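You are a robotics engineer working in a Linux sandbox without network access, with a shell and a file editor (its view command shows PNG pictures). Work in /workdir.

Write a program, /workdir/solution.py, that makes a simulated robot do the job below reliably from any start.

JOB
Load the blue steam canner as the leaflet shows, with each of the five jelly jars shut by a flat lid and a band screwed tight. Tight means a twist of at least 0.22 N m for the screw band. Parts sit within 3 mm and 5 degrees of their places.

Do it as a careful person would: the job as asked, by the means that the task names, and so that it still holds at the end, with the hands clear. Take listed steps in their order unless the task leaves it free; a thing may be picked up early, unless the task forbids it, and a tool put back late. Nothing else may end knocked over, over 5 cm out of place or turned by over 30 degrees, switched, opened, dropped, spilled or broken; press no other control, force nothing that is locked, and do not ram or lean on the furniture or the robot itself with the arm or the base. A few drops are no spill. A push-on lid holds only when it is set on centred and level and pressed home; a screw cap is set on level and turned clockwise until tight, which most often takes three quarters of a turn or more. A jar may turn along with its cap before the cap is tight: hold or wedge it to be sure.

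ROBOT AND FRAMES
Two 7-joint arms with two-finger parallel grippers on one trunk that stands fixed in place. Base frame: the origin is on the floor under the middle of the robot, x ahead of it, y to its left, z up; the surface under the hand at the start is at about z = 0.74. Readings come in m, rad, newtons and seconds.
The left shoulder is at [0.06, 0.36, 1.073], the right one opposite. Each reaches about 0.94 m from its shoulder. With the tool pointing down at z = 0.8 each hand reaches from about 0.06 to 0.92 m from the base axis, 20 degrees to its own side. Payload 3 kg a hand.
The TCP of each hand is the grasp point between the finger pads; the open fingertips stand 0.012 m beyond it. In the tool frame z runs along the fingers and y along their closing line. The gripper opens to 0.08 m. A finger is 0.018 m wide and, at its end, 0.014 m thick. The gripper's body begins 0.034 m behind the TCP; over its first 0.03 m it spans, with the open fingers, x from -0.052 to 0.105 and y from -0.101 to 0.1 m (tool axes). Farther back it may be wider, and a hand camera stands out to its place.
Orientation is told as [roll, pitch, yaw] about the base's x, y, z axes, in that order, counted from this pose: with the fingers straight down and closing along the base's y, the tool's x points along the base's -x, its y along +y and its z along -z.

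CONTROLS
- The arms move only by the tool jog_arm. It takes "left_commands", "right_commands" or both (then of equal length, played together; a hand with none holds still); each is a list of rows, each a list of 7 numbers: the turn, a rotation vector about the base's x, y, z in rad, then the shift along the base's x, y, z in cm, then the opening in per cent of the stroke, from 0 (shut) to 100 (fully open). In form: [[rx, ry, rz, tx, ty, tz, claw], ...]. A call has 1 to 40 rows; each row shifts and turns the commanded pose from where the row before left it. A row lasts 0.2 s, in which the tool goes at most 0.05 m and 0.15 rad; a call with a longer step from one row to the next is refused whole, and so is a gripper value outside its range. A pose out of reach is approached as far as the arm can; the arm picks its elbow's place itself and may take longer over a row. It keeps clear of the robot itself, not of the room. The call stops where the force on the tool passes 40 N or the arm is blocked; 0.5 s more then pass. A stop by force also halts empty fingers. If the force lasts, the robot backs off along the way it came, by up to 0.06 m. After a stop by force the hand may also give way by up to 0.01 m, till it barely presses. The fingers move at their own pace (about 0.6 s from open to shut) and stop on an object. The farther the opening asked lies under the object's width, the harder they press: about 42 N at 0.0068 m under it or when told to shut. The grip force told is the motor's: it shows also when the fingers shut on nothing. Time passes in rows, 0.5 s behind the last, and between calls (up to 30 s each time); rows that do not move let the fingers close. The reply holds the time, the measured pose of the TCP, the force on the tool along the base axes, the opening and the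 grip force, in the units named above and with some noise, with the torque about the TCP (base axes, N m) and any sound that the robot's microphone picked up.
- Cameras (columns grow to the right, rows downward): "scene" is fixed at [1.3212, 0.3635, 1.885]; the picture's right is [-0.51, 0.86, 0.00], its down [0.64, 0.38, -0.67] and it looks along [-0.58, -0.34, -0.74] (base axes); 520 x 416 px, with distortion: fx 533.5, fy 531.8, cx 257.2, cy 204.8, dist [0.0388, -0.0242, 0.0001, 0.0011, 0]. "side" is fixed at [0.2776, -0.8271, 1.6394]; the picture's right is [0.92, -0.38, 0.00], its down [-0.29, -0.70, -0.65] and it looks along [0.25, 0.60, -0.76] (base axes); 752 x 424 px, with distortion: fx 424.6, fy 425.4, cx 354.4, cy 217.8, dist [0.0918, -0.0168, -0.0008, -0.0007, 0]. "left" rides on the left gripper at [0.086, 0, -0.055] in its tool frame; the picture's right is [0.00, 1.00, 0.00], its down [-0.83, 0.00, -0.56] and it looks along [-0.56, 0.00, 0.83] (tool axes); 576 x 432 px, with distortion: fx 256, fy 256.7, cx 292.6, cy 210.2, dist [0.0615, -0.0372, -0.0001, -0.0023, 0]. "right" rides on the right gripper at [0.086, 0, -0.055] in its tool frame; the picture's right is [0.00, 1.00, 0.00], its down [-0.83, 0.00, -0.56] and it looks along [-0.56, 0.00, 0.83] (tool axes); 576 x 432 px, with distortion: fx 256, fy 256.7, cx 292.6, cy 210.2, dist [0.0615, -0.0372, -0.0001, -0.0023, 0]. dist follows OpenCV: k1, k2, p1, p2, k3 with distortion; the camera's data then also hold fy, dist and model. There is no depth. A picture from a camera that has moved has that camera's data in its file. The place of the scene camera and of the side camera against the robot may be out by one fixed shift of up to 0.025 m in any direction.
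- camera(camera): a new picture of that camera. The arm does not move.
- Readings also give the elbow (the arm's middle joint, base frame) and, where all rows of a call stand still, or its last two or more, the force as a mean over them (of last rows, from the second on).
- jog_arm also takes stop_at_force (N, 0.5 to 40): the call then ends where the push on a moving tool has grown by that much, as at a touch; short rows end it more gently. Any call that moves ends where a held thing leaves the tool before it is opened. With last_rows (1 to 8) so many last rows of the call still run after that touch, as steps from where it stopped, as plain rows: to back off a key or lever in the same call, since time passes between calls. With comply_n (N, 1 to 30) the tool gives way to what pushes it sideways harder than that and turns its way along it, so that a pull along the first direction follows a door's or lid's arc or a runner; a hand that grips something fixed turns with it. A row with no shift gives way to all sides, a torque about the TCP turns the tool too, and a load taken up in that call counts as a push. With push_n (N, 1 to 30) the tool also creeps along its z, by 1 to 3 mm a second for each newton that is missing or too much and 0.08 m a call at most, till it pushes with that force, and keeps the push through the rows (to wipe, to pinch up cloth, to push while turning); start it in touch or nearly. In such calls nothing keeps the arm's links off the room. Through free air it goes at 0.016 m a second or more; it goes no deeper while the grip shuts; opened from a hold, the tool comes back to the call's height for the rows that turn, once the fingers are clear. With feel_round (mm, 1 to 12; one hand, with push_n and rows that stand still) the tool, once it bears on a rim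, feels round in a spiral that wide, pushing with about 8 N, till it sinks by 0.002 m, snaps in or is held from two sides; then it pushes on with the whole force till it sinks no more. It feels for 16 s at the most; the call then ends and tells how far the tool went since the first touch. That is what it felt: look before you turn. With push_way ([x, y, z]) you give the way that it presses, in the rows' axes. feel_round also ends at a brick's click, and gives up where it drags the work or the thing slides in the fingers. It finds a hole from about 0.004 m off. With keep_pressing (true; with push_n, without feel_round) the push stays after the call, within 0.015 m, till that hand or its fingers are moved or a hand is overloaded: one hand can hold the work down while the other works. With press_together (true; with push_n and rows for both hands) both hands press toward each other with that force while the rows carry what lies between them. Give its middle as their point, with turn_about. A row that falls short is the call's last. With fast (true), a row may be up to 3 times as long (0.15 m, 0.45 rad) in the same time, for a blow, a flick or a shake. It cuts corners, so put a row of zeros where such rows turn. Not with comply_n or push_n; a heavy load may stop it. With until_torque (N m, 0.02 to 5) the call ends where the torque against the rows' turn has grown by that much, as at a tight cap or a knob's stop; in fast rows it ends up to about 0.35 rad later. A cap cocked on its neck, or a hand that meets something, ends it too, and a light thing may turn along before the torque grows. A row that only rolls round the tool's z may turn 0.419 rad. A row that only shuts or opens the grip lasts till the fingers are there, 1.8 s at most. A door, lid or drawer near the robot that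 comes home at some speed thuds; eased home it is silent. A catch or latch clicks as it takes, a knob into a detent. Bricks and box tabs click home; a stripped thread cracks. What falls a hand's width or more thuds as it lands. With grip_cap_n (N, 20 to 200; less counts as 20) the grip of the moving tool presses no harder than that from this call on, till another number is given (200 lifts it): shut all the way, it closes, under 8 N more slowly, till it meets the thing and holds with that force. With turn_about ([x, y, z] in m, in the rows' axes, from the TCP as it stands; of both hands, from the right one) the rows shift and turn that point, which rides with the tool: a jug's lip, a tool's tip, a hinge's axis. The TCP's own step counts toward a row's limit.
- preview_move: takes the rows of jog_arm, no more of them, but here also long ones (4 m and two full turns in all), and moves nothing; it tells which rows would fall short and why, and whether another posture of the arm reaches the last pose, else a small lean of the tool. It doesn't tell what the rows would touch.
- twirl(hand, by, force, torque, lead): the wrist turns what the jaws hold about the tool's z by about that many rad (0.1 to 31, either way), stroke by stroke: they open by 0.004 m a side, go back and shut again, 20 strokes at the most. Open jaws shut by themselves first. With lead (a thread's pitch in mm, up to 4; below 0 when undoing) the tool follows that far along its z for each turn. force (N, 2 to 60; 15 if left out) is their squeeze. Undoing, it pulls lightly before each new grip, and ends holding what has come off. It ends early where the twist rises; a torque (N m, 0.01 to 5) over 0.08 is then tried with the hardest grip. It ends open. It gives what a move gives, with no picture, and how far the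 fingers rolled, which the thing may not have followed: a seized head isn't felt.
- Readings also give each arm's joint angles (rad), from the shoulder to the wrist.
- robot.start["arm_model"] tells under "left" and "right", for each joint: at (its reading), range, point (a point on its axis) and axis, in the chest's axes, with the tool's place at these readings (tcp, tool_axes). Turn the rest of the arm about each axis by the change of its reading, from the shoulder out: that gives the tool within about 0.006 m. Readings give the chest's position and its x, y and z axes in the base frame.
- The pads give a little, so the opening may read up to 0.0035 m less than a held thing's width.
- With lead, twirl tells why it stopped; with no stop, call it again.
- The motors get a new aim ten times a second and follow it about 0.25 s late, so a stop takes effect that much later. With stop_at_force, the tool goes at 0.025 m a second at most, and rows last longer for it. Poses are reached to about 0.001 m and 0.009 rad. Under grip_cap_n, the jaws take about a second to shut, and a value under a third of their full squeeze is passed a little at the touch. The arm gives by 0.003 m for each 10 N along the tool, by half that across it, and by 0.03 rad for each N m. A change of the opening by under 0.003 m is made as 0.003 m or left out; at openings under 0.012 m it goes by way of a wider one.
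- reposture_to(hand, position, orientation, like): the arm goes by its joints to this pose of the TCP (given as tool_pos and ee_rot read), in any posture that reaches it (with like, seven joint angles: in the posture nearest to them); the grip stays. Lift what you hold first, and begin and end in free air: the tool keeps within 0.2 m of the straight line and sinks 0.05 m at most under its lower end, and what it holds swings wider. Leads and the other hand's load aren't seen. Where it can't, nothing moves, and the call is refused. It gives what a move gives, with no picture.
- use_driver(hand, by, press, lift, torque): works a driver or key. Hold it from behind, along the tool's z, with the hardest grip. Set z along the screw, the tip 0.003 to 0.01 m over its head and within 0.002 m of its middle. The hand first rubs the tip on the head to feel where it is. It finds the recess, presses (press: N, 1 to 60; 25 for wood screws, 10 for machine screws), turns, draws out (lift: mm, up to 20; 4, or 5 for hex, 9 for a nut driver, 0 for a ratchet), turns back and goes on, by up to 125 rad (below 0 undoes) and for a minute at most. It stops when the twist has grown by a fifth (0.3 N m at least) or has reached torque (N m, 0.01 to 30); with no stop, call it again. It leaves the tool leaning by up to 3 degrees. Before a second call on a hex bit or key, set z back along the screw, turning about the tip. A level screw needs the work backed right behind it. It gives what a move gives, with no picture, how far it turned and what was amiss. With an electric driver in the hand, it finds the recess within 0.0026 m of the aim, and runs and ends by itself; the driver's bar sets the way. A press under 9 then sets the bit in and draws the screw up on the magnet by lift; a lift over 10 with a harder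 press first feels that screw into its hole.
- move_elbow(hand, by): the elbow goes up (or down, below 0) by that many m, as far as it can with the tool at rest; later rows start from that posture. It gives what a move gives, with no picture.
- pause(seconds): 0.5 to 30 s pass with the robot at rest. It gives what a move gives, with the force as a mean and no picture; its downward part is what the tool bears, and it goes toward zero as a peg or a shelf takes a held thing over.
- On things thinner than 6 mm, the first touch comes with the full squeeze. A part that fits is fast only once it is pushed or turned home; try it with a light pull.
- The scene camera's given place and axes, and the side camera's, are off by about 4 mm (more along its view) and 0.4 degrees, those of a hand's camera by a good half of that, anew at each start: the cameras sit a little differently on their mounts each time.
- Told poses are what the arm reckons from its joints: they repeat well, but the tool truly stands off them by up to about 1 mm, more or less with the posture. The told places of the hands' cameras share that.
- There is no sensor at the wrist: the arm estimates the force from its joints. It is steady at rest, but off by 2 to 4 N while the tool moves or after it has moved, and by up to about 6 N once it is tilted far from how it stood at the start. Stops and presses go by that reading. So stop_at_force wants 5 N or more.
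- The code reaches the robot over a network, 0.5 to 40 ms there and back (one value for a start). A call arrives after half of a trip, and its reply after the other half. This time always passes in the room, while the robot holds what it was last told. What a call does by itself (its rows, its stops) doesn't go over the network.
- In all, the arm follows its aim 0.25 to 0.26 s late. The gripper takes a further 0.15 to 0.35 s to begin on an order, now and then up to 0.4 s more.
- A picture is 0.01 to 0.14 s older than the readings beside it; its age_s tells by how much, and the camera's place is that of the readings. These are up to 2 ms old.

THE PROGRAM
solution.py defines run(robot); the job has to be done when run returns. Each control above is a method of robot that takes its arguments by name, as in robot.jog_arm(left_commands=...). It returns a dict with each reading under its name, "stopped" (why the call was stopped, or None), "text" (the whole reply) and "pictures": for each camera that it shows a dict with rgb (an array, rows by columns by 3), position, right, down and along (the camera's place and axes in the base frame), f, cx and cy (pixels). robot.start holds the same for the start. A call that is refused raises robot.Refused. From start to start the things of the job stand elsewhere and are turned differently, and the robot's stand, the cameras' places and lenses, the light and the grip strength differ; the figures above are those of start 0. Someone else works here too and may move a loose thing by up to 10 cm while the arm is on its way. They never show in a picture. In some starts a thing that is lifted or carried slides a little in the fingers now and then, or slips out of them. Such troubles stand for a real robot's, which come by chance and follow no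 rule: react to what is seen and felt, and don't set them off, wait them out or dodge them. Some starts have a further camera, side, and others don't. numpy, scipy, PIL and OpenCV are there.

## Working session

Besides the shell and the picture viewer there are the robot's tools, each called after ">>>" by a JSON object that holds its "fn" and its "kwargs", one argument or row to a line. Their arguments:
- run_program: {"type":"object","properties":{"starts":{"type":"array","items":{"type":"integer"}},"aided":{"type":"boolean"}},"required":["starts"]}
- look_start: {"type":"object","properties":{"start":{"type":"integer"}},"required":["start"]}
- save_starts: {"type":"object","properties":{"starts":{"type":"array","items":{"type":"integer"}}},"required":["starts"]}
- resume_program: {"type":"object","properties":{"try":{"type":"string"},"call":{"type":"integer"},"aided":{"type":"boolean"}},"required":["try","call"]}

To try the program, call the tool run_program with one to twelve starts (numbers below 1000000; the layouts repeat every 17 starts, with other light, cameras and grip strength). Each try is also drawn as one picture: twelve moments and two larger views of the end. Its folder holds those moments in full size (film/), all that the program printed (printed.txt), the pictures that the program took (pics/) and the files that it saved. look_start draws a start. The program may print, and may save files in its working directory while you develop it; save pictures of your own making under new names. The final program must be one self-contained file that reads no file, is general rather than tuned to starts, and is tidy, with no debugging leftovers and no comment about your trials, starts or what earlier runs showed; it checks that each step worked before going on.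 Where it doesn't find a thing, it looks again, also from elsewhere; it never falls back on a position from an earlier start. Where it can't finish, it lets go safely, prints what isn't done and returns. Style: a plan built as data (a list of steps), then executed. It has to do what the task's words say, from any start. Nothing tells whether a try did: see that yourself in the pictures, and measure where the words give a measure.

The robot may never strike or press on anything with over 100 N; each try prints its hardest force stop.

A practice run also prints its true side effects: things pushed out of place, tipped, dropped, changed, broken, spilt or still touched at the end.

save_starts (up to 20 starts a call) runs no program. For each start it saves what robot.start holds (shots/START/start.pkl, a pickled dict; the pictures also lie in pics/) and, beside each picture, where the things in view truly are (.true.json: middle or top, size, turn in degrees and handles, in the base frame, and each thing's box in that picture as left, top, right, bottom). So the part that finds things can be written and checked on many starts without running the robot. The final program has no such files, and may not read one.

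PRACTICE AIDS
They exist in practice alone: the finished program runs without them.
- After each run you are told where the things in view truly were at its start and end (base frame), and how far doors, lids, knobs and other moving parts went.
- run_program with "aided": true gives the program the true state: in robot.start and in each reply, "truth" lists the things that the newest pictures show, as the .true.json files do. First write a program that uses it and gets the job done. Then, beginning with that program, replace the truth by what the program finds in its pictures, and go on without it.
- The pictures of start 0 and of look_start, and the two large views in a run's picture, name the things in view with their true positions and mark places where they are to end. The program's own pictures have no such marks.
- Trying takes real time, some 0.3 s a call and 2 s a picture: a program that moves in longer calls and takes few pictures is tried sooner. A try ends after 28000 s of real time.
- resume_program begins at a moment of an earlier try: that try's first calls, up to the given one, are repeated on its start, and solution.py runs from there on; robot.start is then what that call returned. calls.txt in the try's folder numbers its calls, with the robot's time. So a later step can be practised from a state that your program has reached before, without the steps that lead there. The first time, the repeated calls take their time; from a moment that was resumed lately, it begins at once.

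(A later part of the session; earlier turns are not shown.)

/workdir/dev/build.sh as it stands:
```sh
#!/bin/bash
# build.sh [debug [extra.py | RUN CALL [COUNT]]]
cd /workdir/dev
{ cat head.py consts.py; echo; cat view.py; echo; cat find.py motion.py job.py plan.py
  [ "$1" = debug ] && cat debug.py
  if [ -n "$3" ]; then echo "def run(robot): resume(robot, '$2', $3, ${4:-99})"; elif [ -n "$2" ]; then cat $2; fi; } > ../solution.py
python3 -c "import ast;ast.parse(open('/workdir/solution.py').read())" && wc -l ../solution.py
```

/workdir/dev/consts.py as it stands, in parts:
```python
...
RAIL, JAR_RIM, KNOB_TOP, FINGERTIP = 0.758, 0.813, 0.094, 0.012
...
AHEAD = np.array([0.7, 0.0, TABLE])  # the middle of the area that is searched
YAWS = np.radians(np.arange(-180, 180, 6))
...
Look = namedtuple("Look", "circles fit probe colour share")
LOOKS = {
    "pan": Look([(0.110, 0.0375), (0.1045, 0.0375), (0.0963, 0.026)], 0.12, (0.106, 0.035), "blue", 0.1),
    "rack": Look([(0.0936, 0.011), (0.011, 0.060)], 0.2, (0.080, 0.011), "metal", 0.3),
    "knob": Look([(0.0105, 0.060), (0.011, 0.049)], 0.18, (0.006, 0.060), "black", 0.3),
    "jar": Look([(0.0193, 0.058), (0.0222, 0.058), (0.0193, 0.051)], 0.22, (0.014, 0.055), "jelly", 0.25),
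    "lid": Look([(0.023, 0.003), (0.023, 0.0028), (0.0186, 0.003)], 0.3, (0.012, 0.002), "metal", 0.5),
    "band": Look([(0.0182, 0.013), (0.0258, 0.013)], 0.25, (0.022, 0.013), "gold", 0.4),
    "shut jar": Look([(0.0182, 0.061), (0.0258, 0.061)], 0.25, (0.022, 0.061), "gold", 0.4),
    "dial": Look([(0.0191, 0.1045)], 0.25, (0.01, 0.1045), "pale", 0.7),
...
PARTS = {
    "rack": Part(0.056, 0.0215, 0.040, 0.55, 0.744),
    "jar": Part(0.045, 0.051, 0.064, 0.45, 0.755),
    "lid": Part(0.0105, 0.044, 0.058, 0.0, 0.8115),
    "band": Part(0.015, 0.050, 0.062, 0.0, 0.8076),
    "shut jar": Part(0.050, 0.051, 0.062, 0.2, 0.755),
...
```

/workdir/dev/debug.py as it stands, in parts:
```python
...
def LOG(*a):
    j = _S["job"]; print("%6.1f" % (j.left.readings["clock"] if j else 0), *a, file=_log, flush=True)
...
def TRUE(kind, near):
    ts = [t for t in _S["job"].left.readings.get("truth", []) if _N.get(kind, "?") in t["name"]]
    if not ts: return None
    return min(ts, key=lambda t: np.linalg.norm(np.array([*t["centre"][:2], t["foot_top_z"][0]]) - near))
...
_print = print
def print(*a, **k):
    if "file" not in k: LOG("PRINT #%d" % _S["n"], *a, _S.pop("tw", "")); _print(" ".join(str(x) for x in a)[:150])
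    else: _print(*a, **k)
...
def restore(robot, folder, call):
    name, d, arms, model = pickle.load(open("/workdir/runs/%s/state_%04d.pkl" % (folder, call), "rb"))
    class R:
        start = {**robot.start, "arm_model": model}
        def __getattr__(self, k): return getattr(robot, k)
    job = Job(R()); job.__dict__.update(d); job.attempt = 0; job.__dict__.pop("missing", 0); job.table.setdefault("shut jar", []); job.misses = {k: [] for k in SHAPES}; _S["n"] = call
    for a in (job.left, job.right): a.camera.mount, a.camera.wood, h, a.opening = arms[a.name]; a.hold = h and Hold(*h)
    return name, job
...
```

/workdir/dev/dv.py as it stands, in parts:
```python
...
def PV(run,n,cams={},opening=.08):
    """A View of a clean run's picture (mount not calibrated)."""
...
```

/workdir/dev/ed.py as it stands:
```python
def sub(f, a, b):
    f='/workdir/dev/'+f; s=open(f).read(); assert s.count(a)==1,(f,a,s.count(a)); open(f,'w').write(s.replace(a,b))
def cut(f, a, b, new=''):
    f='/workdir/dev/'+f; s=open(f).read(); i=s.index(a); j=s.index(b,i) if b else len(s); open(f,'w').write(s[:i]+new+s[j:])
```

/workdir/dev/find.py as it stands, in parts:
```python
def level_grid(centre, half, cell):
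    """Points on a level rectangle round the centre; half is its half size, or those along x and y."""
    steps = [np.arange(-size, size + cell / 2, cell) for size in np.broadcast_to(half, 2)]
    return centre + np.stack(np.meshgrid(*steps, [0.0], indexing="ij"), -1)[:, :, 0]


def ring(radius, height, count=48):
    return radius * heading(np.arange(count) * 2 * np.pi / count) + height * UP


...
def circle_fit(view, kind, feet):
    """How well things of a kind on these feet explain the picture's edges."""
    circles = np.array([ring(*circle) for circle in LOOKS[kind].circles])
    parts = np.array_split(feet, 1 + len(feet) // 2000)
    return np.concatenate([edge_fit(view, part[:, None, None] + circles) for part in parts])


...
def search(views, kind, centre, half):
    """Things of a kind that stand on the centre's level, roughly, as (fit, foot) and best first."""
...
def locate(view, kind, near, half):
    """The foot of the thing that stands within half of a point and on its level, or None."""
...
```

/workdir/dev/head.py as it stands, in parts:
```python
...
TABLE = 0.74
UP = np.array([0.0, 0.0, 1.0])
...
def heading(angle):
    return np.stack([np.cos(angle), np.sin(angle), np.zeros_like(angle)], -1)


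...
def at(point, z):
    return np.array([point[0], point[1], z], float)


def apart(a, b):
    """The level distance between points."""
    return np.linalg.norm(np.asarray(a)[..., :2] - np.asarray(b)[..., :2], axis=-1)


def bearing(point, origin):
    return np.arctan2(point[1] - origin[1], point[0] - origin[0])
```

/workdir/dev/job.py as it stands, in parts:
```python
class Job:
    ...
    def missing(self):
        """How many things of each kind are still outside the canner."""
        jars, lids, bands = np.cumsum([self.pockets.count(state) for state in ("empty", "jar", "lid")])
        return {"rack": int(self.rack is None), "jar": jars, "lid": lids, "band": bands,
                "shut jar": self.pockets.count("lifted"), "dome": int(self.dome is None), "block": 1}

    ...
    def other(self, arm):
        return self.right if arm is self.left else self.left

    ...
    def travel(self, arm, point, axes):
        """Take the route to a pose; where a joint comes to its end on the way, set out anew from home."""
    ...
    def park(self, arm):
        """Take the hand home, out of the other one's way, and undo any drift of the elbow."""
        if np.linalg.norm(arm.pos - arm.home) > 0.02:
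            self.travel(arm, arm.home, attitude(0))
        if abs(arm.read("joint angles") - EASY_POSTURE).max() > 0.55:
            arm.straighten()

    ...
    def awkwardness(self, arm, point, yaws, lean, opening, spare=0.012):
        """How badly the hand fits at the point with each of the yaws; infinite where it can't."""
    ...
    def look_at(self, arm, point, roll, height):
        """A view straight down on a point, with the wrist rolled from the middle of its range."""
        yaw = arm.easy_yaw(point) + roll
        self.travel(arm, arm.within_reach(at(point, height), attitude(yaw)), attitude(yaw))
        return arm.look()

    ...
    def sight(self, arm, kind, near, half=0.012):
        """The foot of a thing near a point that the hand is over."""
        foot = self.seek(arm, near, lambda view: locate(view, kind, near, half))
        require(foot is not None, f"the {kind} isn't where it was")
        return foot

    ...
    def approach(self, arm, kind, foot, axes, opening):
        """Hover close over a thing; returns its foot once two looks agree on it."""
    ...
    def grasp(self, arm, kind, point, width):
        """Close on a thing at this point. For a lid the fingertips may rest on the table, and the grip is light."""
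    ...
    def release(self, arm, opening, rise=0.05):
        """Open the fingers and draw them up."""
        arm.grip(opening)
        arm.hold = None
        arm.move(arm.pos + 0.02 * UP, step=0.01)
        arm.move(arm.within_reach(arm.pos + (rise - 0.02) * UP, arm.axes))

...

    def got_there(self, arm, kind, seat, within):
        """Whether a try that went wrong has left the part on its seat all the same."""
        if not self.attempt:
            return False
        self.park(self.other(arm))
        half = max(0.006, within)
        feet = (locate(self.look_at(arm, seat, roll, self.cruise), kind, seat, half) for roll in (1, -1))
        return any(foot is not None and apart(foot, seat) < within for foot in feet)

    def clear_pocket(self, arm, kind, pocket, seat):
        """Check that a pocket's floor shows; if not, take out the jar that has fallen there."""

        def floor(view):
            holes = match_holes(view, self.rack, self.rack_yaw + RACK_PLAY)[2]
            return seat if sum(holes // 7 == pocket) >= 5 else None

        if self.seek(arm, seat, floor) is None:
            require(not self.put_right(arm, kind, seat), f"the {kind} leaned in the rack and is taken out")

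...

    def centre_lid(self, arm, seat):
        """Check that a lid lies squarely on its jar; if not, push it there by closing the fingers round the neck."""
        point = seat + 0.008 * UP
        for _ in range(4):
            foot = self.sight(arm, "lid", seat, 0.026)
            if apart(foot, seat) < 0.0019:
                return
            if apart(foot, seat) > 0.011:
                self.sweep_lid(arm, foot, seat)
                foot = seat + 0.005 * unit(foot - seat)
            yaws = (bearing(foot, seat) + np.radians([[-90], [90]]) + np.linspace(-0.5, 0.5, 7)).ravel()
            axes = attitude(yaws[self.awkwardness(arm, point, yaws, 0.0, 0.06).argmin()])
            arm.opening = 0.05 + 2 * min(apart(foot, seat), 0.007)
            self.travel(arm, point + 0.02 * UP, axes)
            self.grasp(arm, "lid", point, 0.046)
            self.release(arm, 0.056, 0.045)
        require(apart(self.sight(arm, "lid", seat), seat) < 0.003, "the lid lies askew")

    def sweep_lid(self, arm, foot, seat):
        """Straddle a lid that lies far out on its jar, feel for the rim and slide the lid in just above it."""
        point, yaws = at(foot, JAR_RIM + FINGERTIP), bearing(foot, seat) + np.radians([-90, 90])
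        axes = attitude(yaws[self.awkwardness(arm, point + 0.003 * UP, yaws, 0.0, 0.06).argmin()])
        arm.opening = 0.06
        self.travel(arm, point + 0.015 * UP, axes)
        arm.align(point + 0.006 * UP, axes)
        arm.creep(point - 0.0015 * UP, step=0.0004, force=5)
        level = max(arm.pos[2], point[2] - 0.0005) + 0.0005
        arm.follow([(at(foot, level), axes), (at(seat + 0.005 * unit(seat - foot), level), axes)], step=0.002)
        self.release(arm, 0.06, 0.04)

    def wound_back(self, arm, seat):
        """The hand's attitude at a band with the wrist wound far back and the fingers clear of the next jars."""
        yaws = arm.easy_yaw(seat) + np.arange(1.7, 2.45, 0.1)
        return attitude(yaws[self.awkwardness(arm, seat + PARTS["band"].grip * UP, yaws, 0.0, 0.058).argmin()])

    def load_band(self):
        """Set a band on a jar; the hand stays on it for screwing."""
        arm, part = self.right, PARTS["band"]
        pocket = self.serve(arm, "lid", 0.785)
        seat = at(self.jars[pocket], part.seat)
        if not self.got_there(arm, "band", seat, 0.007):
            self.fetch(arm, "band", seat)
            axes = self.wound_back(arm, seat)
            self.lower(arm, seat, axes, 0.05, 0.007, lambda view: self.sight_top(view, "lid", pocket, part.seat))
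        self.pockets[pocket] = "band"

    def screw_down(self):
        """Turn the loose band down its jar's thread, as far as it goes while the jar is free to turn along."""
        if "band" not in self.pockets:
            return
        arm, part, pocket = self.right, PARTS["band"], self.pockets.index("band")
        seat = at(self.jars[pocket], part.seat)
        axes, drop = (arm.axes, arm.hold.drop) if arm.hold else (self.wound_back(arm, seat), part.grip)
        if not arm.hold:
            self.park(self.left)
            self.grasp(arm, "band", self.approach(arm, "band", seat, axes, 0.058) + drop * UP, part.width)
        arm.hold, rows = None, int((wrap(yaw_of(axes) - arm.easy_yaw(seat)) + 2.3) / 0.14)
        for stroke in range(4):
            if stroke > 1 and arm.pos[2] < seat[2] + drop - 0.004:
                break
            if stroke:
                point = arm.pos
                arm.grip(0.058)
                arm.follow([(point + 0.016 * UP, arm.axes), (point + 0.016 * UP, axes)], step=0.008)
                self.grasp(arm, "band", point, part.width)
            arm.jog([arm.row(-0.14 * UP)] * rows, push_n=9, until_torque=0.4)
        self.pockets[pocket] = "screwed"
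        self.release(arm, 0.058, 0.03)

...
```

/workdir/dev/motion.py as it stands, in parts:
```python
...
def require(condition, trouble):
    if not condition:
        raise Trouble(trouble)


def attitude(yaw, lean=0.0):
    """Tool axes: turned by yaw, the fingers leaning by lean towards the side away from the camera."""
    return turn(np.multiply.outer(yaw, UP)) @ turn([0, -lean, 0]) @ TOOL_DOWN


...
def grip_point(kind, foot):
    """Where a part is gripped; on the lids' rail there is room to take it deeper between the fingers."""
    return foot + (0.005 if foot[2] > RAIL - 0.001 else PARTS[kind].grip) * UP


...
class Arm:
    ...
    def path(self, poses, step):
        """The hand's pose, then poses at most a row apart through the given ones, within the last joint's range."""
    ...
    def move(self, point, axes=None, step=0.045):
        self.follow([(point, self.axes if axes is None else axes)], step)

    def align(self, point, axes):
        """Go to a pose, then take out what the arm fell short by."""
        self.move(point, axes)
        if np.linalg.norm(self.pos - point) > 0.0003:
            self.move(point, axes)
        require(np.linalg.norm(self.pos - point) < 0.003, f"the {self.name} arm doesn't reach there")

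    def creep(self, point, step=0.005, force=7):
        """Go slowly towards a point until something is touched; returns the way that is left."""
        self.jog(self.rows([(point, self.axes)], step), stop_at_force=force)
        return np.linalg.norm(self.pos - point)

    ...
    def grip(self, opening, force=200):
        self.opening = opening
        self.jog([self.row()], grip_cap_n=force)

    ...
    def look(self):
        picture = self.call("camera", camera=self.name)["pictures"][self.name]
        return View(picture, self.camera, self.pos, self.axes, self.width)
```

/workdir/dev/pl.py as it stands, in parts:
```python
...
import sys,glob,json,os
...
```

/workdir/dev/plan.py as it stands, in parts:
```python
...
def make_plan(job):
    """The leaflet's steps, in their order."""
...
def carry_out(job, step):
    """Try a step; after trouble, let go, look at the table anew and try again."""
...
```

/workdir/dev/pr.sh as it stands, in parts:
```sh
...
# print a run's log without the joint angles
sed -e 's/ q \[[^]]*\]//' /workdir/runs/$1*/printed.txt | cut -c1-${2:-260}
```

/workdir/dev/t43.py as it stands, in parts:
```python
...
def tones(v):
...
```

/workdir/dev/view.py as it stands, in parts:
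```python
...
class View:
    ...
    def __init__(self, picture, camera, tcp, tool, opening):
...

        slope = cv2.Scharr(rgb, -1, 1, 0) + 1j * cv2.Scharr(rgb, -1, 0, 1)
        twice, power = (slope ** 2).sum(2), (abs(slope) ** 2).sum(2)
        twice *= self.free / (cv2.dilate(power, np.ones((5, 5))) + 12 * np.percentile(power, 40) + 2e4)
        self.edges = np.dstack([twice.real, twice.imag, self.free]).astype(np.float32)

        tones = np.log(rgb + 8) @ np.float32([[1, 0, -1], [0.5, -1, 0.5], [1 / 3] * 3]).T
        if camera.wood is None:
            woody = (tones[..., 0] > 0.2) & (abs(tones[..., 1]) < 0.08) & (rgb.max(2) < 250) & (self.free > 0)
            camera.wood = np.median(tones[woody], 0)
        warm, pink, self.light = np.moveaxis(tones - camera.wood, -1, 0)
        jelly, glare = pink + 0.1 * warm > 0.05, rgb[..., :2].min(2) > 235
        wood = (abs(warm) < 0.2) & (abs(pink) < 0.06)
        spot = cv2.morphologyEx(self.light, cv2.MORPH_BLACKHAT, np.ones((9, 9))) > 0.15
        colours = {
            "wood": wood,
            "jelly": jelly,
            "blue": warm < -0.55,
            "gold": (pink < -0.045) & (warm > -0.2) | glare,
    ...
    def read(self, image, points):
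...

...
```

View /workdir/v/a.png

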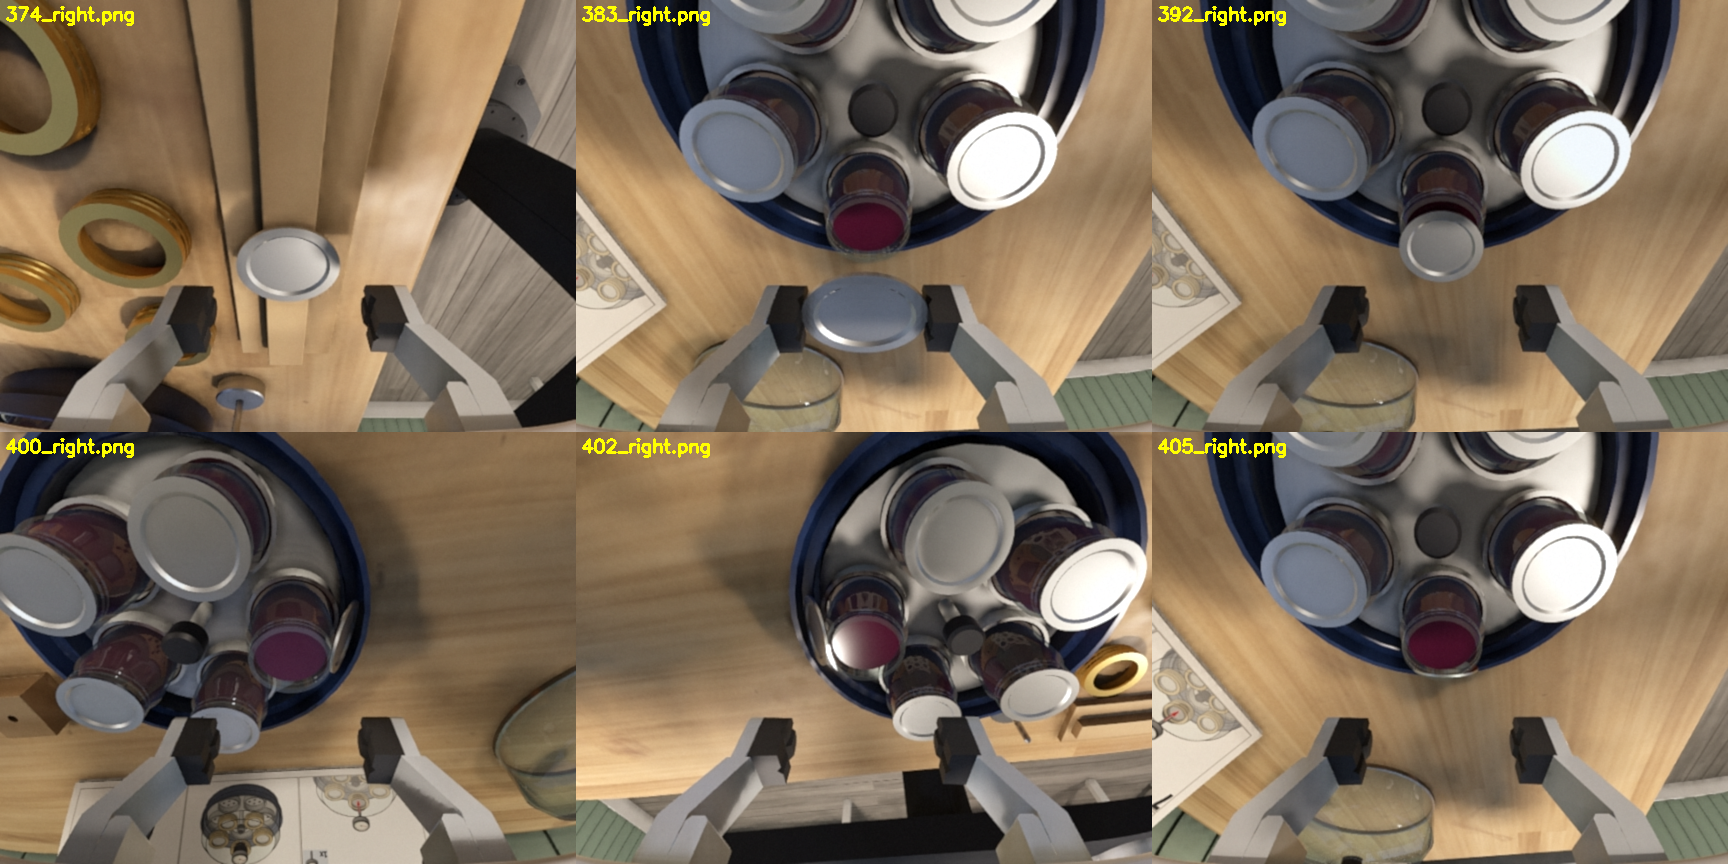

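```bash
cd /workdir/dev; cat > t45.py <<'E'
from dv import *
run='063_start423'
v=PV(run,383); j=locate(v,'jar',at(v.tcp,.755),.01); print(j)
v=PV(run,392); f=locate(v,'lid',at(j,.8115),.026); print(f,(f-j)*1e3,apart(f,j),circle_fit(v,'lid',f[None]))
E
python3 t45.py; cd ..; grep -h " slide " runs/0[2-6]*_start*/log.txt | awk '{print $4,$5,$6,$7,$8,$9,$10,$11,$12}' | sed 's/shut jar/shutjar/' | awk '$2>1.0 || $2<-1.0' | sort | uniq | head -50; grep -h " slide " runs/0[2-6]*_start*/log.txt | wc -l; cat dev/x12.py; cat dev/x11.py | head -50
```

```text
[0.70224593 0.08116631 0.755     ]
[0.70393343 0.09597881 0.8115    ] [ 1.6875 14.8125 56.5   ] 0.014908313536413207 [0.39866842]
band 1.6 true [-0.7 -0.5 -1.8] tilt 0 
band 1.8       
band 1.8 true [-1.4 0.8 -2.4] tilt 0 
band 1.8 true [-116.9 -132.8 -117.9] tilt 0 
band 1.8 true [-2.1 0.1 -2.6] tilt 0 
band 10.8 true [ -65.7 -201.4 -117. ] tilt
band 2.4 true [-135. -94.7 -117.6] tilt 0 
band 2.6       
band 2.6 true [-1.2 0.3 -2.7] tilt 0 
band 3.6       
band 3.6 true [ 0.5 -0.2 -2.7] tilt 0
dome 2.8       
dome 3.0       
dome 3.2       
jar 2.0       
jar 2.2 true [ 0. -0.1 -1.5] tilt 0
jar 2.2 true [ 0.5 -0.3 -2.5] tilt 0
jar 2.8 true [-0.4 1.2 -3.9] tilt 1 
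jar 4.8 true [-0.8 -0.8 -5.6] tilt 2 
jar 6.0 true [ 0. -0.4 -6.3] tilt 0
jar 6.6       
jar 6.8 true [ 0.8 -0.7 0.2] tilt 0
jar 7.0 true [ 0.4 -0.8 -6.9] tilt 0
jar 7.0 true [-0.2 -0.2 -0.1] tilt 0 
jar 7.2 true [ 0. -0.3 -0.9] tilt 0
jar 7.2 true [ 0.3 0.6 -0.2] tilt 0
jar 7.2 true [-0.6 0.4 0.3] tilt 0 
jar 7.2 true [0.2 0.5 0.1] tilt 1 
jar 7.4 true [ 0.7 -0.1 -0.8] tilt 0
jar 7.4 true [-0.2 0.5 -0.1] tilt 1 
lid 1.8 true [-0.4 -0.4 -0.5] tilt 179 
lid 4.0 true [-0.7 -1.1 -3.6] tilt 0 
rack -1.6 true [ 0.1 -0.1 -1.5] tilt 0
rack -2.8       
rack 11.2 true [ 0.1 1.4 -0.7] tilt 1
rack 11.4       
rack 3.6 true [-0.3 0.1 -3.9] tilt 0 
rack 5.6 true [ 1. 0. -6.7] tilt 0
rack 6.8 true [ 0.3 0.3 -7.2] tilt 0
shutjar -2.0 true [0.6 0.3 1.1] tilt 0
shutjar 1.6 true [ 2.8 -1.8 -0.7] tilt
shutjar 1.6 true [-0.1 0.4 -2.6] tilt 0
shutjar 1.8      
shutjar 1.8 true [ 0. -0.6 -1.1] tilt
shutjar 1.8 true [-0.5 -0.5 -2.1] tilt 1
shutjar 1.8 true [-0.6 0. -2. ] tilt
shutjar 1.8 true [-0.9 -1. -1.3] tilt 0
shutjar 2.0      
shutjar 2.0 true [ 0. 0.3 -2.1] tilt
shutjar 2.0 true [ 0.5 -1.8 -0.9] tilt
1109

_rel = Job.release
_offs = [(0.020, 0.0), (0.013, 2.2), (0.017, -2.2), (0.019, 2.2), (0.015, 3.14)]
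def __rel(job, arm, opening, rise=0.05):
    if arm.hold and arm.hold.kind == "lid" and _offs:
        d, a = _offs.pop(0); p = arm.pos
        arm.move(p + 0.003 * UP); arm.move(p + 0.003 * UP + d * heading(bearing(p, job.rack) + a)); arm.creep(arm.pos - 0.003 * UP, step=0.001)
        LOG("OFFSET", d, a)
    _rel(job, arm, opening, rise)
Job.release = __rel
_wrap(Job, "sweep_lid", lambda j, a, f, s: "%s | %s" % (TS("lid", s), TS("jar", s)))
def run(robot): resume(robot, '051_start204', 155, 5)
import numpy as np, time
from scipy.spatial.transform import Rotation as R
def run(robot):
    rng=np.random.default_rng(2); S={'q':robot.start}
    robot.camera(camera='right')
    def T(name,p): return min([t for t in S['q']['truth'] if name in t['name']],key=lambda t:np.linalg.norm(np.array(t['centre'])-p))
    def C(name,p): return np.array(T(name,p)['centre'])
    def go(ps,op,step=.045,roll=0.0):
        rows=[]; cur=np.array(S['q']['right_tool_pos'])
        for p in ps:
            d=np.array(p)-cur; n=int(np.linalg.norm(d)/step)+1; rows+=[[0,0,0,*(d/n*100),op]]*n; cur=np.array(p)
        w=(R.from_euler('xyz',[roll,0,1.145])*R.from_euler('xyz',S['q']['right_ee_rot']).inv()).as_rotvec()
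        rows+=[[0]*6+[op]]
        rows=[[*(w/len(rows)),*r[3:]] for r in rows]
        S['q']=robot.jog_arm(right_commands=rows+[[0]*6+[op]]*2)
    def grip(op): S['q']=robot.jog_arm(right_commands=[[0]*6+[op]],grip_cap_n=20 if op==0 else 200)
    def up(z): return (*S['q']['right_tool_pos'][:2],z)
    J=np.array((0.683,0.063,0.81)); slots=[np.array((0.446,y,0.76)) for y in (-0.147,-0.21,-0.273,-0.336)]
    res={}; slot=slots.pop(0)
    variants=[('wide',72.5,0.005,0),('narrow',59.3,0.005,0),('narrow6',59.3,0.0062,0)]
    try:
      for k in range(210):
        name,op,g,roll=variants[k%3]
        if k:
            l=C('sealing',slot); go([up(0.87),(*l[:2],0.87),(*l[:2],0.79)],72); go([(*l[:2],0.758+g)],72,.01); grip(0)
        if T('jelly',J)['tilt']>1: print('jar tilted',k); break
        j=C('jelly',J); p=(*(j[:2]+rng.normal(0,0.0005,2)),0.8255)
        go([up(0.87),(*j[:2],0.87),(*j[:2],0.832)],0); go([p],0)
        fall=C('sealing',J)[2]-0.813; grip(op); go([up(0.85)],op,.01); grip(72)
        l=C('sealing',J); j=C('jelly',J); off=np.linalg.norm((l-j)[:2])*1e3
        res.setdefault(name,[]).append((off,fall*1e3))
        if l[2]<0.805 or off>30: print('fell off',k,name); slot=slots.pop(0); continue
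        go([(*l[:2],0.85),(*l[:2],l[2]+0.0113)],72,.01); grip(0); go([up(0.835)],0,.002)
        go([up(0.87),(*slot[:2],0.87),(*slot[:2],0.78)],0)
        l=C('sealing',slot); go([S['q']['right_tool_pos']+slot-l+(0,0,.001)],0); grip(72)
        if T('sealing',slot)['tilt']>3 or abs(C('sealing',slot)[2]-.76)>.002: print('lost',k); slot=slots.pop(0)
    except IndexError: pass
    for h,v in res.items():
        v=np.array(v); print(h,len(v),'fall',v[:,1].mean().round(1),np.sort(v[:,0]).round(0)[-14:])
```

```bash
cd /workdir; cp dev/job.py dev/job_v11.py; cat > solution.py <<'E'
def run(robot):
    r = robot.camera(camera="right")
    for t in r["truth"]:
        if ("sealing" in t["name"] or "jelly" in t["name"]) and t["centre"][1] > 0.06: print(t["name"], t["centre"], t["foot_top_z"], t["tilt"])
E
```

```text
(no output)
```

>>> {"fn": "resume_program", "kwargs": {
  "try": "063_start423",
  "call": 349,
  "aided": true
}}

```text
start 423: the program ran to its end; ended at 563 s after 1 calls; force stops 0; side effects: none; picture: runs/064_start423/film.png
truly, at the start (base frame, m): canner pan middle [0.694, 0.02, 0.759], turned -90.0 degrees; jar rack middle [0.767, -0.353, 0.771], turned -94.0 degrees; small jelly jar middle [0.634, 0.388, 0.769], turned -103.0 degrees; flat sealing lid middle [0.521, -0.145, 0.76], turned -91.0 degrees; small jelly jar middle [0.533, 0.44, 0.769], turned -13.0 degrees; flat sealing lid middle [0.52, -0.208, 0.76], turned -91.0 degrees; small jelly jar middle [0.613, 0.298, 0.769], turned -24.0 degrees; flat sealing lid middle [0.518, -0.271, 0.76], turned -91.0 degrees; small jelly jar middle [0.51, 0.168, 0.769], turned -70.0 degrees; flat sealing lid middle [0.517, -0.334, 0.76], turned -91.0 degrees; small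 jelly jar middle [0.597, 0.207, 0.769], turned -158.0 degrees; flat sealing lid middle [0.515, -0.397, 0.76], turned -91.0 degrees; glass canner dome middle [0.872, 0.387, 0.787], turned -70.0 degrees; dial thermometer middle [0.56, -0.044, 0.763], turned 154.0 degrees; screw band middle [0.595, -0.13, 0.746], turned -90.0 degrees; screw band middle [0.595, -0.21, 0.746], turned -90.0 degrees
truly, at the end (base frame, m): canner pan middle [0.694, 0.021, 0.759], turned -90.0 degrees; jar rack middle [0.692, 0.023, 0.775], turned -44.0 degrees; small jelly jar middle [0.72, -0.031, 0.784], turned -130.0 degrees; flat sealing lid middle [0.751, 0.032, 0.813], turned -179.0 degrees; small jelly jar middle [0.751, 0.032, 0.784], turned 25.0 degrees; flat sealing lid middle [0.702, 0.091, 0.815], turned -85.0 degrees; small jelly jar middle [0.638, 0.049, 0.784], turned 7.0 degrees; flat sealing lid middle [0.649, -0.021, 0.813], turned -131.0 degrees; small jelly jar middle [0.65, -0.02, 0.784], turned -14.0 degrees; flat sealing lid middle [0.72, -0.031, 0.813], turned -65.0 degrees; small jelly jar middle [0.701, 0.081, 0.784], turned 175.0 degrees; flat sealing lid middle [0.639, 0.049, 0.813], turned -22.0 degrees; glass canner dome middle [0.872, 0.387, 0.787], turned -70.0 degrees; dial thermometer middle [0.56, -0.044, 0.763], turned 154.0 degrees; screw band middle [0.595, -0.13, 0.746], turned -90.0 degrees; screw band middle [0.595, -0.21, 0.746], turned -90.0 degrees
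flat sealing lid [0.702, 0.091, 0.815] [0.809, 0.82] 8
small jelly jar [0.701, 0.081, 0.784] [0.755, 0.813] 0
```

```bash
cd /workdir; grep -H "left the tool\|slipped" runs/05[12]_start*/printed.txt runs/06[23]_start*/printed.txt | sed 's/runs\///; s/\/printed.txt//; s/(left hand): the held.*//; s/(right hand): the held.*//; s/the .* arm was stopped in//' | cut -c1-100; python3 dev/pl.py 052_start321 120 330
```

```text
051_start211:jar 3 into the rack: the jar slipped out
051_start211:band 3 tight:  row 5 
051_start211:dome on  row 3 
051_start212:jar 4 into  row 4 
051_start215:jar 1 into the rack: the jar slipped out
051_start215:jar 1 into the rack: the jar slipped out
052_start306:band 3 tight:  row 4 
052_start312:band 4 tight:  row 3 
052_start321:jar 5 into  row 4 
052_start322:band 2 tight:  row 6 
062_start405:jar 2 into  row 4 
062_start409:jar 1 into  row 9 
062_start409:lid 3 on its jar:  row 4 
062_start411:thermometer into  row 5 
063_start412:jar 3 into  row 9 
063_start414:lid 2 on its jar:  row 15 
063_start418:jar 2 into  row 5 
063_start418:band 2 tight:  row 5 
063_start418:band 4 on its jar:  row 4 
063_start419:thermometer into  row 6 
063_start420:jar 4 into the rack: the jar slipped out
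063_start420:band 4 tight:  row 5 
063_start421:jar 3 into  row 4 
063_start422:rack into  row 4 
#55 124.1s 070_left [0.78, 0.01, 0.94] | #57 134.5s 073_left [0.46, 0.49, 0.94] | #59 135.9s 075_left [0.46, 0.49, 0.87] | #67 148.5s 084_left [0.67, 0.04, 0.95] | #75 159.3s 094_left [0.67, 0.04, 0.9] | #77 163.3s 096_left [0.56, 0.45, 0.94] | #79 164.8s 098_left [0.57, 0.45, 0.87] | #87 177.6s 108_left [0.7, 0.05, 0.95] | #95 188.8s 117_left [0.7, 0.05, 0.9] | #97 192.8s 119_left [0.56, 0.37, 0.96] | #99 194.2s 121_left [0.56, 0.36, 0.89] | #107 206.4s 130_left [0.75, 0.15, 0.96] | #115 217.3s 139_left [0.75, 0.15, 0.91] | #117 220.9s 142_left [0.54, 0.27, 0.95] | #119 222.3s 144_left [0.54, 0.27, 0.88] | #127 234.1s 153_left [0.57, 0.04, 0.96] | #135 244.8s 161_left [0.57, 0.04, 0.91] | #137 247.9s 164_left [0.47, 0.25, 0.94] | #139 249.3s 166_left [0.47, 0.25, 0.87] | #153 270.8s 181_left [0.45, 0.32, 1.13] | #156 276.1s 185_right [0.45, -0.24, 1.13] | #158 278.9s 187_right [0.42, -0.04, 1.13] | #160 282.1s 189_right [0.6, -0.27, 1.12] | #163 288.4s 192_left [0.42, 0.16, 1.13] | #165 291.5s 195_left [0.6, 0.39, 1.12] | #167 303.9s 197_left [0.57, 0.08, 0.95] | #169 308.7s 200_left [0.71, 0.13, 0.95] | #170 308.8s 201_left [0.71, 0.13, 0.95] | #173 322.1s 204_right [0.87, -0.03, 0.95] | #175 326.4s 207_right [0.85, -0.12, 0.95] | 279 279
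```

```bash
cd /workdir/dev; cat ed.py; cp view.py view_v11.py; python3 - <<'E'
from ed import sub
sub('view.py','''            woody = (tones[..., 0] > 0.2) & (abs(tones[..., 1]) < 0.08) & (rgb.max(2) < 250) & (self.free > 0)
            camera.wood = np.median(tones[woody], 0)
''','''            table = level_grid(AHEAD, (0.1, 0.45), 0.004)
            seen = self.read(tones, table)[self.read(self.free, table) > 0.99]
            camera.wood = np.median(seen[seen[:, 0] > np.percentile(seen[:, 0], 30)], 0)
''')
E
python3 t43.py | awk '{print}' | sed 's/ n [0-9]*//g' | cut -c1-140
```

```text
def sub(f, a, b):
    f='/workdir/dev/'+f; s=open(f).read(); assert s.count(a)==1,(f,a,s.count(a)); open(f,'w').write(s.replace(a,b))
def cut(f, a, b, new=''):
    f='/workdir/dev/'+f; s=open(f).read(); i=s.index(a); j=s.index(b,i) if b else len(s); open(f,'w').write(s[:i]+new+s[j:])
start306  | l [ 0.42 -0.05  5.08] d [0. 0. 0.] | r [ 0.52 -0.07  5.11] d [ 0. -0. -0.]
start308  | l [ 0.62 -0.04  4.9 ] d [ 0.01 -0.   -0.01] | r [ 0.58 -0.06  4.92] d [ 0.01 -0.   -0.01]
start309  | l [ 0.34 -0.05  4.97] d [-0.01  0.   -0.  ] | r [ 0.5  -0.02  4.97] d [-0.01  0.   -0.02]
start310  | l [ 0.47 -0.06  4.9 ] d [-0.   -0.   -0.01] | r [ 0.58 -0.04  4.93] d [-0.04  0.01  0.03]
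start312  | l [ 0.41 -0.04  5.14] d [ 0.01 -0.   -0.  ] | r [ 0.44 -0.05  4.96] d [ 0.02 -0.   -0.02]
start314  | l [ 0.37 -0.04  5.12] d [-0.  0. -0.] | r [ 0.45 -0.04  4.99] d [-0.01  0.   -0.02]
start315  | l [ 0.42 -0.04  5.06] d [ 0.01 -0.    0.  ] | r [ 0.4  -0.03  5.07] d [-0.01  0.   -0.02]
start316  | l [ 0.34 -0.06  4.92] d [-0.04  0.   -0.01] | r [ 0.47 -0.06  5.05] d [-0.01  0.   -0.03]
start319  | l [ 0.33 -0.01  5.02] d [-0.01 -0.   -0.01] | r [ 0.21 -0.06  4.9 ] d [-0.05  0.01  0.12]
start320  | l [ 0.42 -0.04  5.08] d [ 0.01 -0.    0.  ] | r [ 0.46 -0.05  5.12] d [ 0.01 -0.    0.  ]
start321  | l [ 0.27 -0.03  5.03] d [-0.01  0.   -0.03] | r [ 0.34 -0.03  4.85] d [-0.02  0.    0.02]
start322  | l [ 0.39 -0.05  4.83] d [-0.  0. -0.] | r [ 0.47 -0.04  4.95] d [-0.  0. -0.]
start400  | l [ 0.42 -0.04  5.06] d [ 0.01 -0.    0.01] | r [ 0.45 -0.03  5.02] d [-0.01  0.   -0.01]
start401  | l [ 0.31 -0.04  4.99] d [-0.05  0.   -0.  ] | r [ 0.37 -0.03  4.96] d [-0.01  0.   -0.01]
start402  | l [ 0.54 -0.06  4.82] d [ 0.   -0.   -0.01] | r [ 0.53 -0.05  4.91] d [-0.03  0.01 -0.01]
start403  | l [ 0.49 -0.04  4.87] d [0.01 0.   0.04] | r [ 0.5  -0.06  5.  ] d [ 0.01 -0.   -0.  ]
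start404  | l [ 0.33 -0.04  4.95] d [-0.02 -0.   -0.  ] | r [ 0.44 -0.06  5.08] d [ 0.   -0.    0.01]
start405  | l [ 0.39 -0.04  5.09] d [ 0.01 -0.    0.01] | r [ 0.48 -0.03  5.06] d [ 0.01 -0.    0.  ]
start406  | l [ 0.42 -0.03  5.02] d [ 0.    0.   -0.02] | r [ 0.48 -0.02  5.08] d [-0.02  0.    0.01]
start407  | l [ 0.47 -0.04  4.85] d [ 0.01 -0.   -0.01] | r [ 0.46 -0.05  4.96] d [-0.  0. -0.]
start408  | l [ 0.53 -0.05  4.68] d [ 0.01 -0.    0.04] | r [ 0.57 -0.06  5.13] d [-0.   -0.    0.01]
start409  | l [ 0.42 -0.04  5.09] d [-0. -0.  0.] | r [ 0.53 -0.04  4.89] d [ 0.01 -0.   -0.01]
start410  | l [ 0.57 -0.04  4.75] d [ 0.01 -0.   -0.03] | r [ 0.56 -0.04  4.85] d [ 0.01 -0.   -0.02]
start411  | l [ 0.45 -0.06  4.76] d [-0.01 -0.    0.02] | r [ 0.55 -0.06  4.88] d [-0.01  0.   -0.04]
start412  | l [ 0.41 -0.04  5.04] d [-0.01  0.   -0.  ] | r [ 0.49 -0.03  4.91] d [-0.03  0.01  0.05]
start413  | l [ 0.47 -0.06  4.88] d [ 0.01 -0.   -0.  ] | r [ 0.58 -0.05  4.9 ] d [ 0.01 -0.   -0.02]
start414  | l [ 0.6  -0.06  4.84] d [ 0.01 -0.    0.01] | r [ 0.59 -0.05  5.04] d [ 0.01 -0.   -0.03]
start415  | l [ 0.38 -0.05  5.13] d [ 0.   -0.   -0.01] | r [ 0.45 -0.04  5.16] d [-0.03  0.01  0.04]
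start416  | l [ 0.38 -0.05  4.91] d [-0.    0.   -0.01] | r [ 0.43 -0.05  4.93] d [-0.01  0.   -0.03]
start417  | l [ 0.49 -0.05  5.05] d [ 0.01 -0.    0.  ] | r [ 0.51 -0.05  5.06] d [-0.01  0.   -0.01]
start418  | l [ 0.43 -0.05  4.91] d [-0.01  0.   -0.02] | r [ 0.5  -0.05  5.02] d [-0.01  0.   -0.02]
start419  | l [ 0.46 -0.03  4.86] d [-0.    0.   -0.01] | r [ 0.45 -0.03  5.11] d [-0.03  0.01 -0.04]
start420  | l [ 0.49 -0.05  4.73] d [ 0.01 -0.    0.04] | r [ 0.56 -0.05  4.94] d [ 0.01 -0.   -0.  ]
start421  | l [ 0.41 -0.04  4.92] d [-0.  0. -0.] | r [ 0.38 -0.05  4.95] d [ 0. -0.  0.]
start422  | l [ 0.41 -0.03  4.95] d [ 0.01 -0.    0.01] | r [ 0.47 -0.03  5.09] d [ 0.01 -0.   -0.  ]
start423  | l [ 0.59 -0.06  4.78] d [ 0.   -0.   -0.03] | r [ 0.53 -0.06  5.03] d [-0.01  0.   -0.1 ]
```

```bash
cd /workdir/dev; cat > t46.py <<'E'
from dv import *
import sys
# survey margins on the first six views of clean runs
for run in sys.argv[1:]:
    ns=sorted(os.path.basename(g)[:3] for g in glob.glob(f'/workdir/runs/{run}/pics/*.png') if '/000_' not in g and len(os.path.basename(g).split('_')[0])==3)[:6]
    vs=[PV(run,n) for n in ns]
    pan=at(search(vs,'pan',AHEAD,.32)[0][1],TABLE); s=run[4:]
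    for kind,z,n in (('rack',TABLE,1),('jar',TABLE,5),('lid',RAIL,5),('band',TABLE,5),('dome',TABLE,1)):
        f=[(sc,ft) for sc,ft in search(vs,kind,at(pan,z),(.32,.66)) if apart(ft,pan)>.115]+[(0,0)]*6
        col=[np.average([v.read(v.colours[LOOKS[kind].colour],ft+ring(*LOOKS[kind].probe)).sum() for v in vs])/max(1e-3,np.average([v.read(v.free,ft+ring(*LOOKS[kind].probe)).sum() for v in vs])) for sc,ft in f[:n] if sc]
        s+=f' | {kind} {f[n-1][0]:.2f}/{f[n][0]:.2f} c{min(col) if col else 0:.2f}'
    print(s,flush=True)
E
time python3 t46.py 063_start414 052_start308 063_start413 062_start410 063_start423 052_start319 063_start418 062_start408 063_start420 052_start321 063_start412 062_start402
```

```text
start414 | rack 0.28/0.12 c1.00 | jar 0.21/0.00 c0.87 | lid 0.27/0.19 c1.00 | band 0.29/0.00 c0.86 | dome 0.27/0.12 c1.00
start308 | rack 0.23/0.15 c0.99 | jar 0.27/0.00 c0.98 | lid 0.25/0.20 c1.00 | band 0.30/0.00 c1.00 | dome 0.20/0.12 c1.00
start413 | rack 0.27/0.12 c0.99 | jar 0.24/0.00 c1.00 | lid 0.26/0.18 c1.00 | band 0.26/0.00 c0.97 | dome 0.32/0.12 c1.00
start410 | rack 0.22/0.14 c1.00 | jar 0.24/0.00 c0.97 | lid 0.24/0.21 c1.00 | band 0.27/0.00 c1.00 | dome 0.17/0.11 c1.00
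start423 | rack 0.28/0.12 c0.99 | jar 0.24/0.00 c1.00 | lid 0.24/0.19 c1.00 | band 0.27/0.00 c0.95 | dome 0.19/0.00 c0.96
start319 | rack 0.25/0.12 c0.97 | jar 0.28/0.00 c0.86 | lid 0.27/0.20 c1.00 | band 0.37/0.00 c1.00 | dome 0.37/0.12 c1.00
start418 | rack 0.19/0.00 c0.97 | jar 0.26/0.00 c1.00 | lid 0.23/0.17 c1.00 | band 0.28/0.00 c1.00 | dome 0.32/0.00 c1.00
start408 | rack 0.25/0.17 c0.99 | jar 0.27/0.00 c1.00 | lid 0.27/0.17 c1.00 | band 0.28/0.00 c0.95 | dome 0.28/0.13 c0.95
start420 | rack 0.17/0.10 c0.97 | jar 0.21/0.00 c0.90 | lid 0.20/0.17 c1.00 | band 0.25/0.00 c0.74 | dome 0.30/0.10 c1.00
start321 | rack 0.28/0.00 c0.98 | jar 0.24/0.00 c0.96 | lid 0.27/0.22 c1.00 | band 0.37/0.00 c0.99 | dome 0.23/0.00 c0.96
start412 | rack 0.30/0.11 c0.98 | jar 0.21/0.00 c0.91 | lid 0.25/0.18 c1.00 | band 0.31/0.00 c1.00 | dome 0.37/0.00 c1.00
start402 | rack 0.31/0.12 c1.00 | jar 0.26/0.00 c0.99 | lid 0.26/0.17 c1.00 | band 0.31/0.00 c1.00 | dome 0.24/0.10 c0.97
real	1m3.754s
user	2m1.505s
sys	0m1.132s
```

```bash
cd /workdir; for k in "band" "shut jar" "lid" "jar" "dial"; do echo -n "$k: "; grep -h "locate $k \[" runs/0{45,51}_start*/log.txt | sed 's/.*fit //' | awk '{print $1}' | sort -n | awk '{a[NR]=$1} END{print NR, a[1],a[2],a[3],a[int(NR*.02)+1],a[int(NR*.1)],a[int(NR/2)]}'; grep -h "locate $k NONE" runs/0{45,51}_start*/log.txt | wc -l; done
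```

```text
band: 239 0.39 0.41 0.42 0.42 0.47 0.63
9
shut jar: 380 0.31 0.31 0.31 0.45 0.52 0.61
58
lid: 507 0.35 0.38 0.39 0.43 0.47 0.57
0
jar: 493 0.24 0.24 0.24 0.26 0.33 0.44
40
dial: 21 0.42 0.43 0.44 0.42 0.43 0.47
0
```

```bash
cd /workdir/dev; python3 - <<'E'
from ed import sub,cut
sub('consts.py','"band": Look([(0.0182, 0.013), (0.0258, 0.013)], 0.25,','"band": Look([(0.0182, 0.013), (0.0258, 0.013)], 0.32,')
sub('consts.py','(0.0258, 0.061)], 0.25,','(0.0258, 0.061)], 0.28,')
sub('motion.py','foot + (0.005 if foot[2] > RAIL','foot + (0.0065 if foot[2] > RAIL')
cut('job.py','    def got_there(','    def clear_pocket','''    def got_there(self, arm, kind, seat, within):
        """Whether a try that went wrong has left the part on its seat all the same, in two views out of three."""
        if not self.attempt:
            return False
        self.park(self.other(arm))
        half = max(0.006, within)
        feet = [locate(self.look_at(arm, seat, roll, self.cruise), kind, seat, half) for roll in (1.3, 0.0, -1.3)]
        return sum(foot is not None and apart(foot, seat) < within for foot in feet) > 1

''')
cut('job.py','    def centre_lid(','    def wound_back','''    def centre_lid(self, arm, seat):
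        """Check that a lid lies squarely on its jar; if not, push it there."""
        for _ in range(6):
            foot = self.sight(arm, "lid", seat, 0.026)
            if apart(foot, seat) < 0.0019:
                return
            (self.sweep_lid if apart(foot, seat) > 0.004 else self.square_lid)(arm, foot, seat)
        require(apart(self.sight(arm, "lid", seat), seat) < 0.003, "the lid lies askew")

    def sweep_lid(self, arm, foot, seat):
        """Straddle a lid that lies far out on its jar, feel for the rim and slide the lid in just above it."""
        point, yaws = at(foot, JAR_RIM + FINGERTIP), bearing(foot, seat) + np.radians([-90, 90])
        axes = attitude(yaws[self.awkwardness(arm, point + 0.003 * UP, yaws, 0.0, 0.064).argmin()])
        arm.opening = 0.064
        self.travel(arm, point + 0.015 * UP, axes)
        arm.align(point + 0.006 * UP, axes)
        arm.creep(point - 0.0015 * UP, step=0.0004, force=5)
        level = max(arm.pos[2], point[2] - 0.0005) + 0.0005
        arm.move(at(foot, level), axes)
        arm.grip(0.05)
        arm.move(at(seat, level), axes, step=0.002)
        self.release(arm, 0.056, 0.045)

    def square_lid(self, arm, foot, seat):
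        """Centre a lid that is a little out by closing the fingers round the jar's neck."""
        point = seat + 0.008 * UP
        yaws = (bearing(foot, seat) + np.radians([[-90], [90]]) + np.linspace(-0.5, 0.5, 7)).ravel()
        axes = attitude(yaws[self.awkwardness(arm, point, yaws, 0.0, 0.062).argmin()])
        arm.opening = 0.062
        self.travel(arm, point + 0.02 * UP, axes)
        self.grasp(arm, "lid", point, 0.046)
        self.release(arm, 0.056, 0.045)

''')
sub('job.py','''        """Set a band on a jar; the hand stays on it for screwing."""
        arm, part = self.right, PARTS["band"]
''','''        """Set a band on a jar, unless one is in the making; the hand stays on it for screwing."""
        if {"band", "screwed", "lifted"} & set(self.pockets):
            return
        arm, part = self.right, PARTS["band"]
''')
sub('job.py','''        if "band" not in self.pockets:
            return
''','''        self.load_band()
        if "band" not in self.pockets:
            return
''')
sub('job.py','''            self.park(self.left)
            self.grasp(arm, "band", self.approach(arm, "band", seat, axes, 0.058) + drop * UP, part.width)
''','''            self.park(self.left)
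            self.pockets[pocket] = "lid"  # until the band is found on it
            self.grasp(arm, "band", self.approach(arm, "band", seat, axes, 0.058) + drop * UP, part.width)
            self.pockets[pocket] = "band"
''')
E
cat > x13.py <<'E'

def run(robot):
    name, job = restore(robot, '051_start204', 155); plan = make_plan(job); i = [s.name for s in plan].index(name)
    for s in plan[i:i + 5]: carry_out(job, s)
    arm, rng, moves, out = job.right, np.random.default_rng(1), [], []
    for n in ("sweep_lid", "square_lid"):
        def mk(n, f): return lambda j, *a: (moves.append(n[1]), f(j, *a))[1]
        setattr(Job, n, mk(n, getattr(Job, n)))
    def TL(kind, p): return np.array(TRUE(kind, p)["centre"])
    for k in range(60):
        near = [p for p in range(5) if apart(job.jars[p], arm.shoulder) < 0.785]
        p = near[k % len(near)]; seat = at(job.jars[p], 0.8115)
        axes = attitude(YAWS[job.awkwardness(arm, seat + 0.012 * UP, YAWS, 0.0, 0.058).argmin()])
        arm.opening = 0.058; job.travel(arm, seat + 0.05 * UP, axes); arm.look()
        l = TL("lid", seat); arm.align(at(l, 0.8243), axes); arm.grip(0.0, 20); arm.move(arm.pos + 0.008 * UP, step=0.002)
        arm.look(); j = TL("jar", seat - 0.05 * UP)
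        if j[2] > 0.785: _print("jar lifted"); arm.move(at(l, 0.8243), step=0.002); job.release(arm, 0.058); continue
        d, a = rng.uniform(0.003, 0.019), rng.uniform(0, 6.3)
        arm.move(at(j, 0.829) + d * heading(a)); job.release(arm, 0.058, 0.04); arm.look()
        job.jars[p] = at(j, 0.755); seat = at(j, 0.8115); l0 = TL("lid", seat); moves.clear()
        if l0[2] < 0.805: _print("fell at once", d); break
        try: job.centre_lid(arm, seat)
        except Trouble as e: moves.append(str(e))
        arm.look(); l, j = TL("lid", seat), TL("jar", seat - 0.05 * UP)
        others = max(apart(TL("lid", at(f, 0.8115)), TL("jar", f)) for q, f in enumerate(job.jars) if q != p)
        out.append("%.0f>%.0f%s%s" % (1e3 * apart(l0, seat), 1e3 * apart(l, j), "".join(moves), "" if others < 0.002 else "!%.0f" % (others * 1e3)))
        LOG("TRIAL", out[-1], l, j)
        if l[2] < 0.805: _print("fell"); break
    for i in range(0, len(out), 15): _print(" ".join(out[i:i + 15]))
E
./build.sh debug x13.py
```

```text
1651 ../solution.py
```

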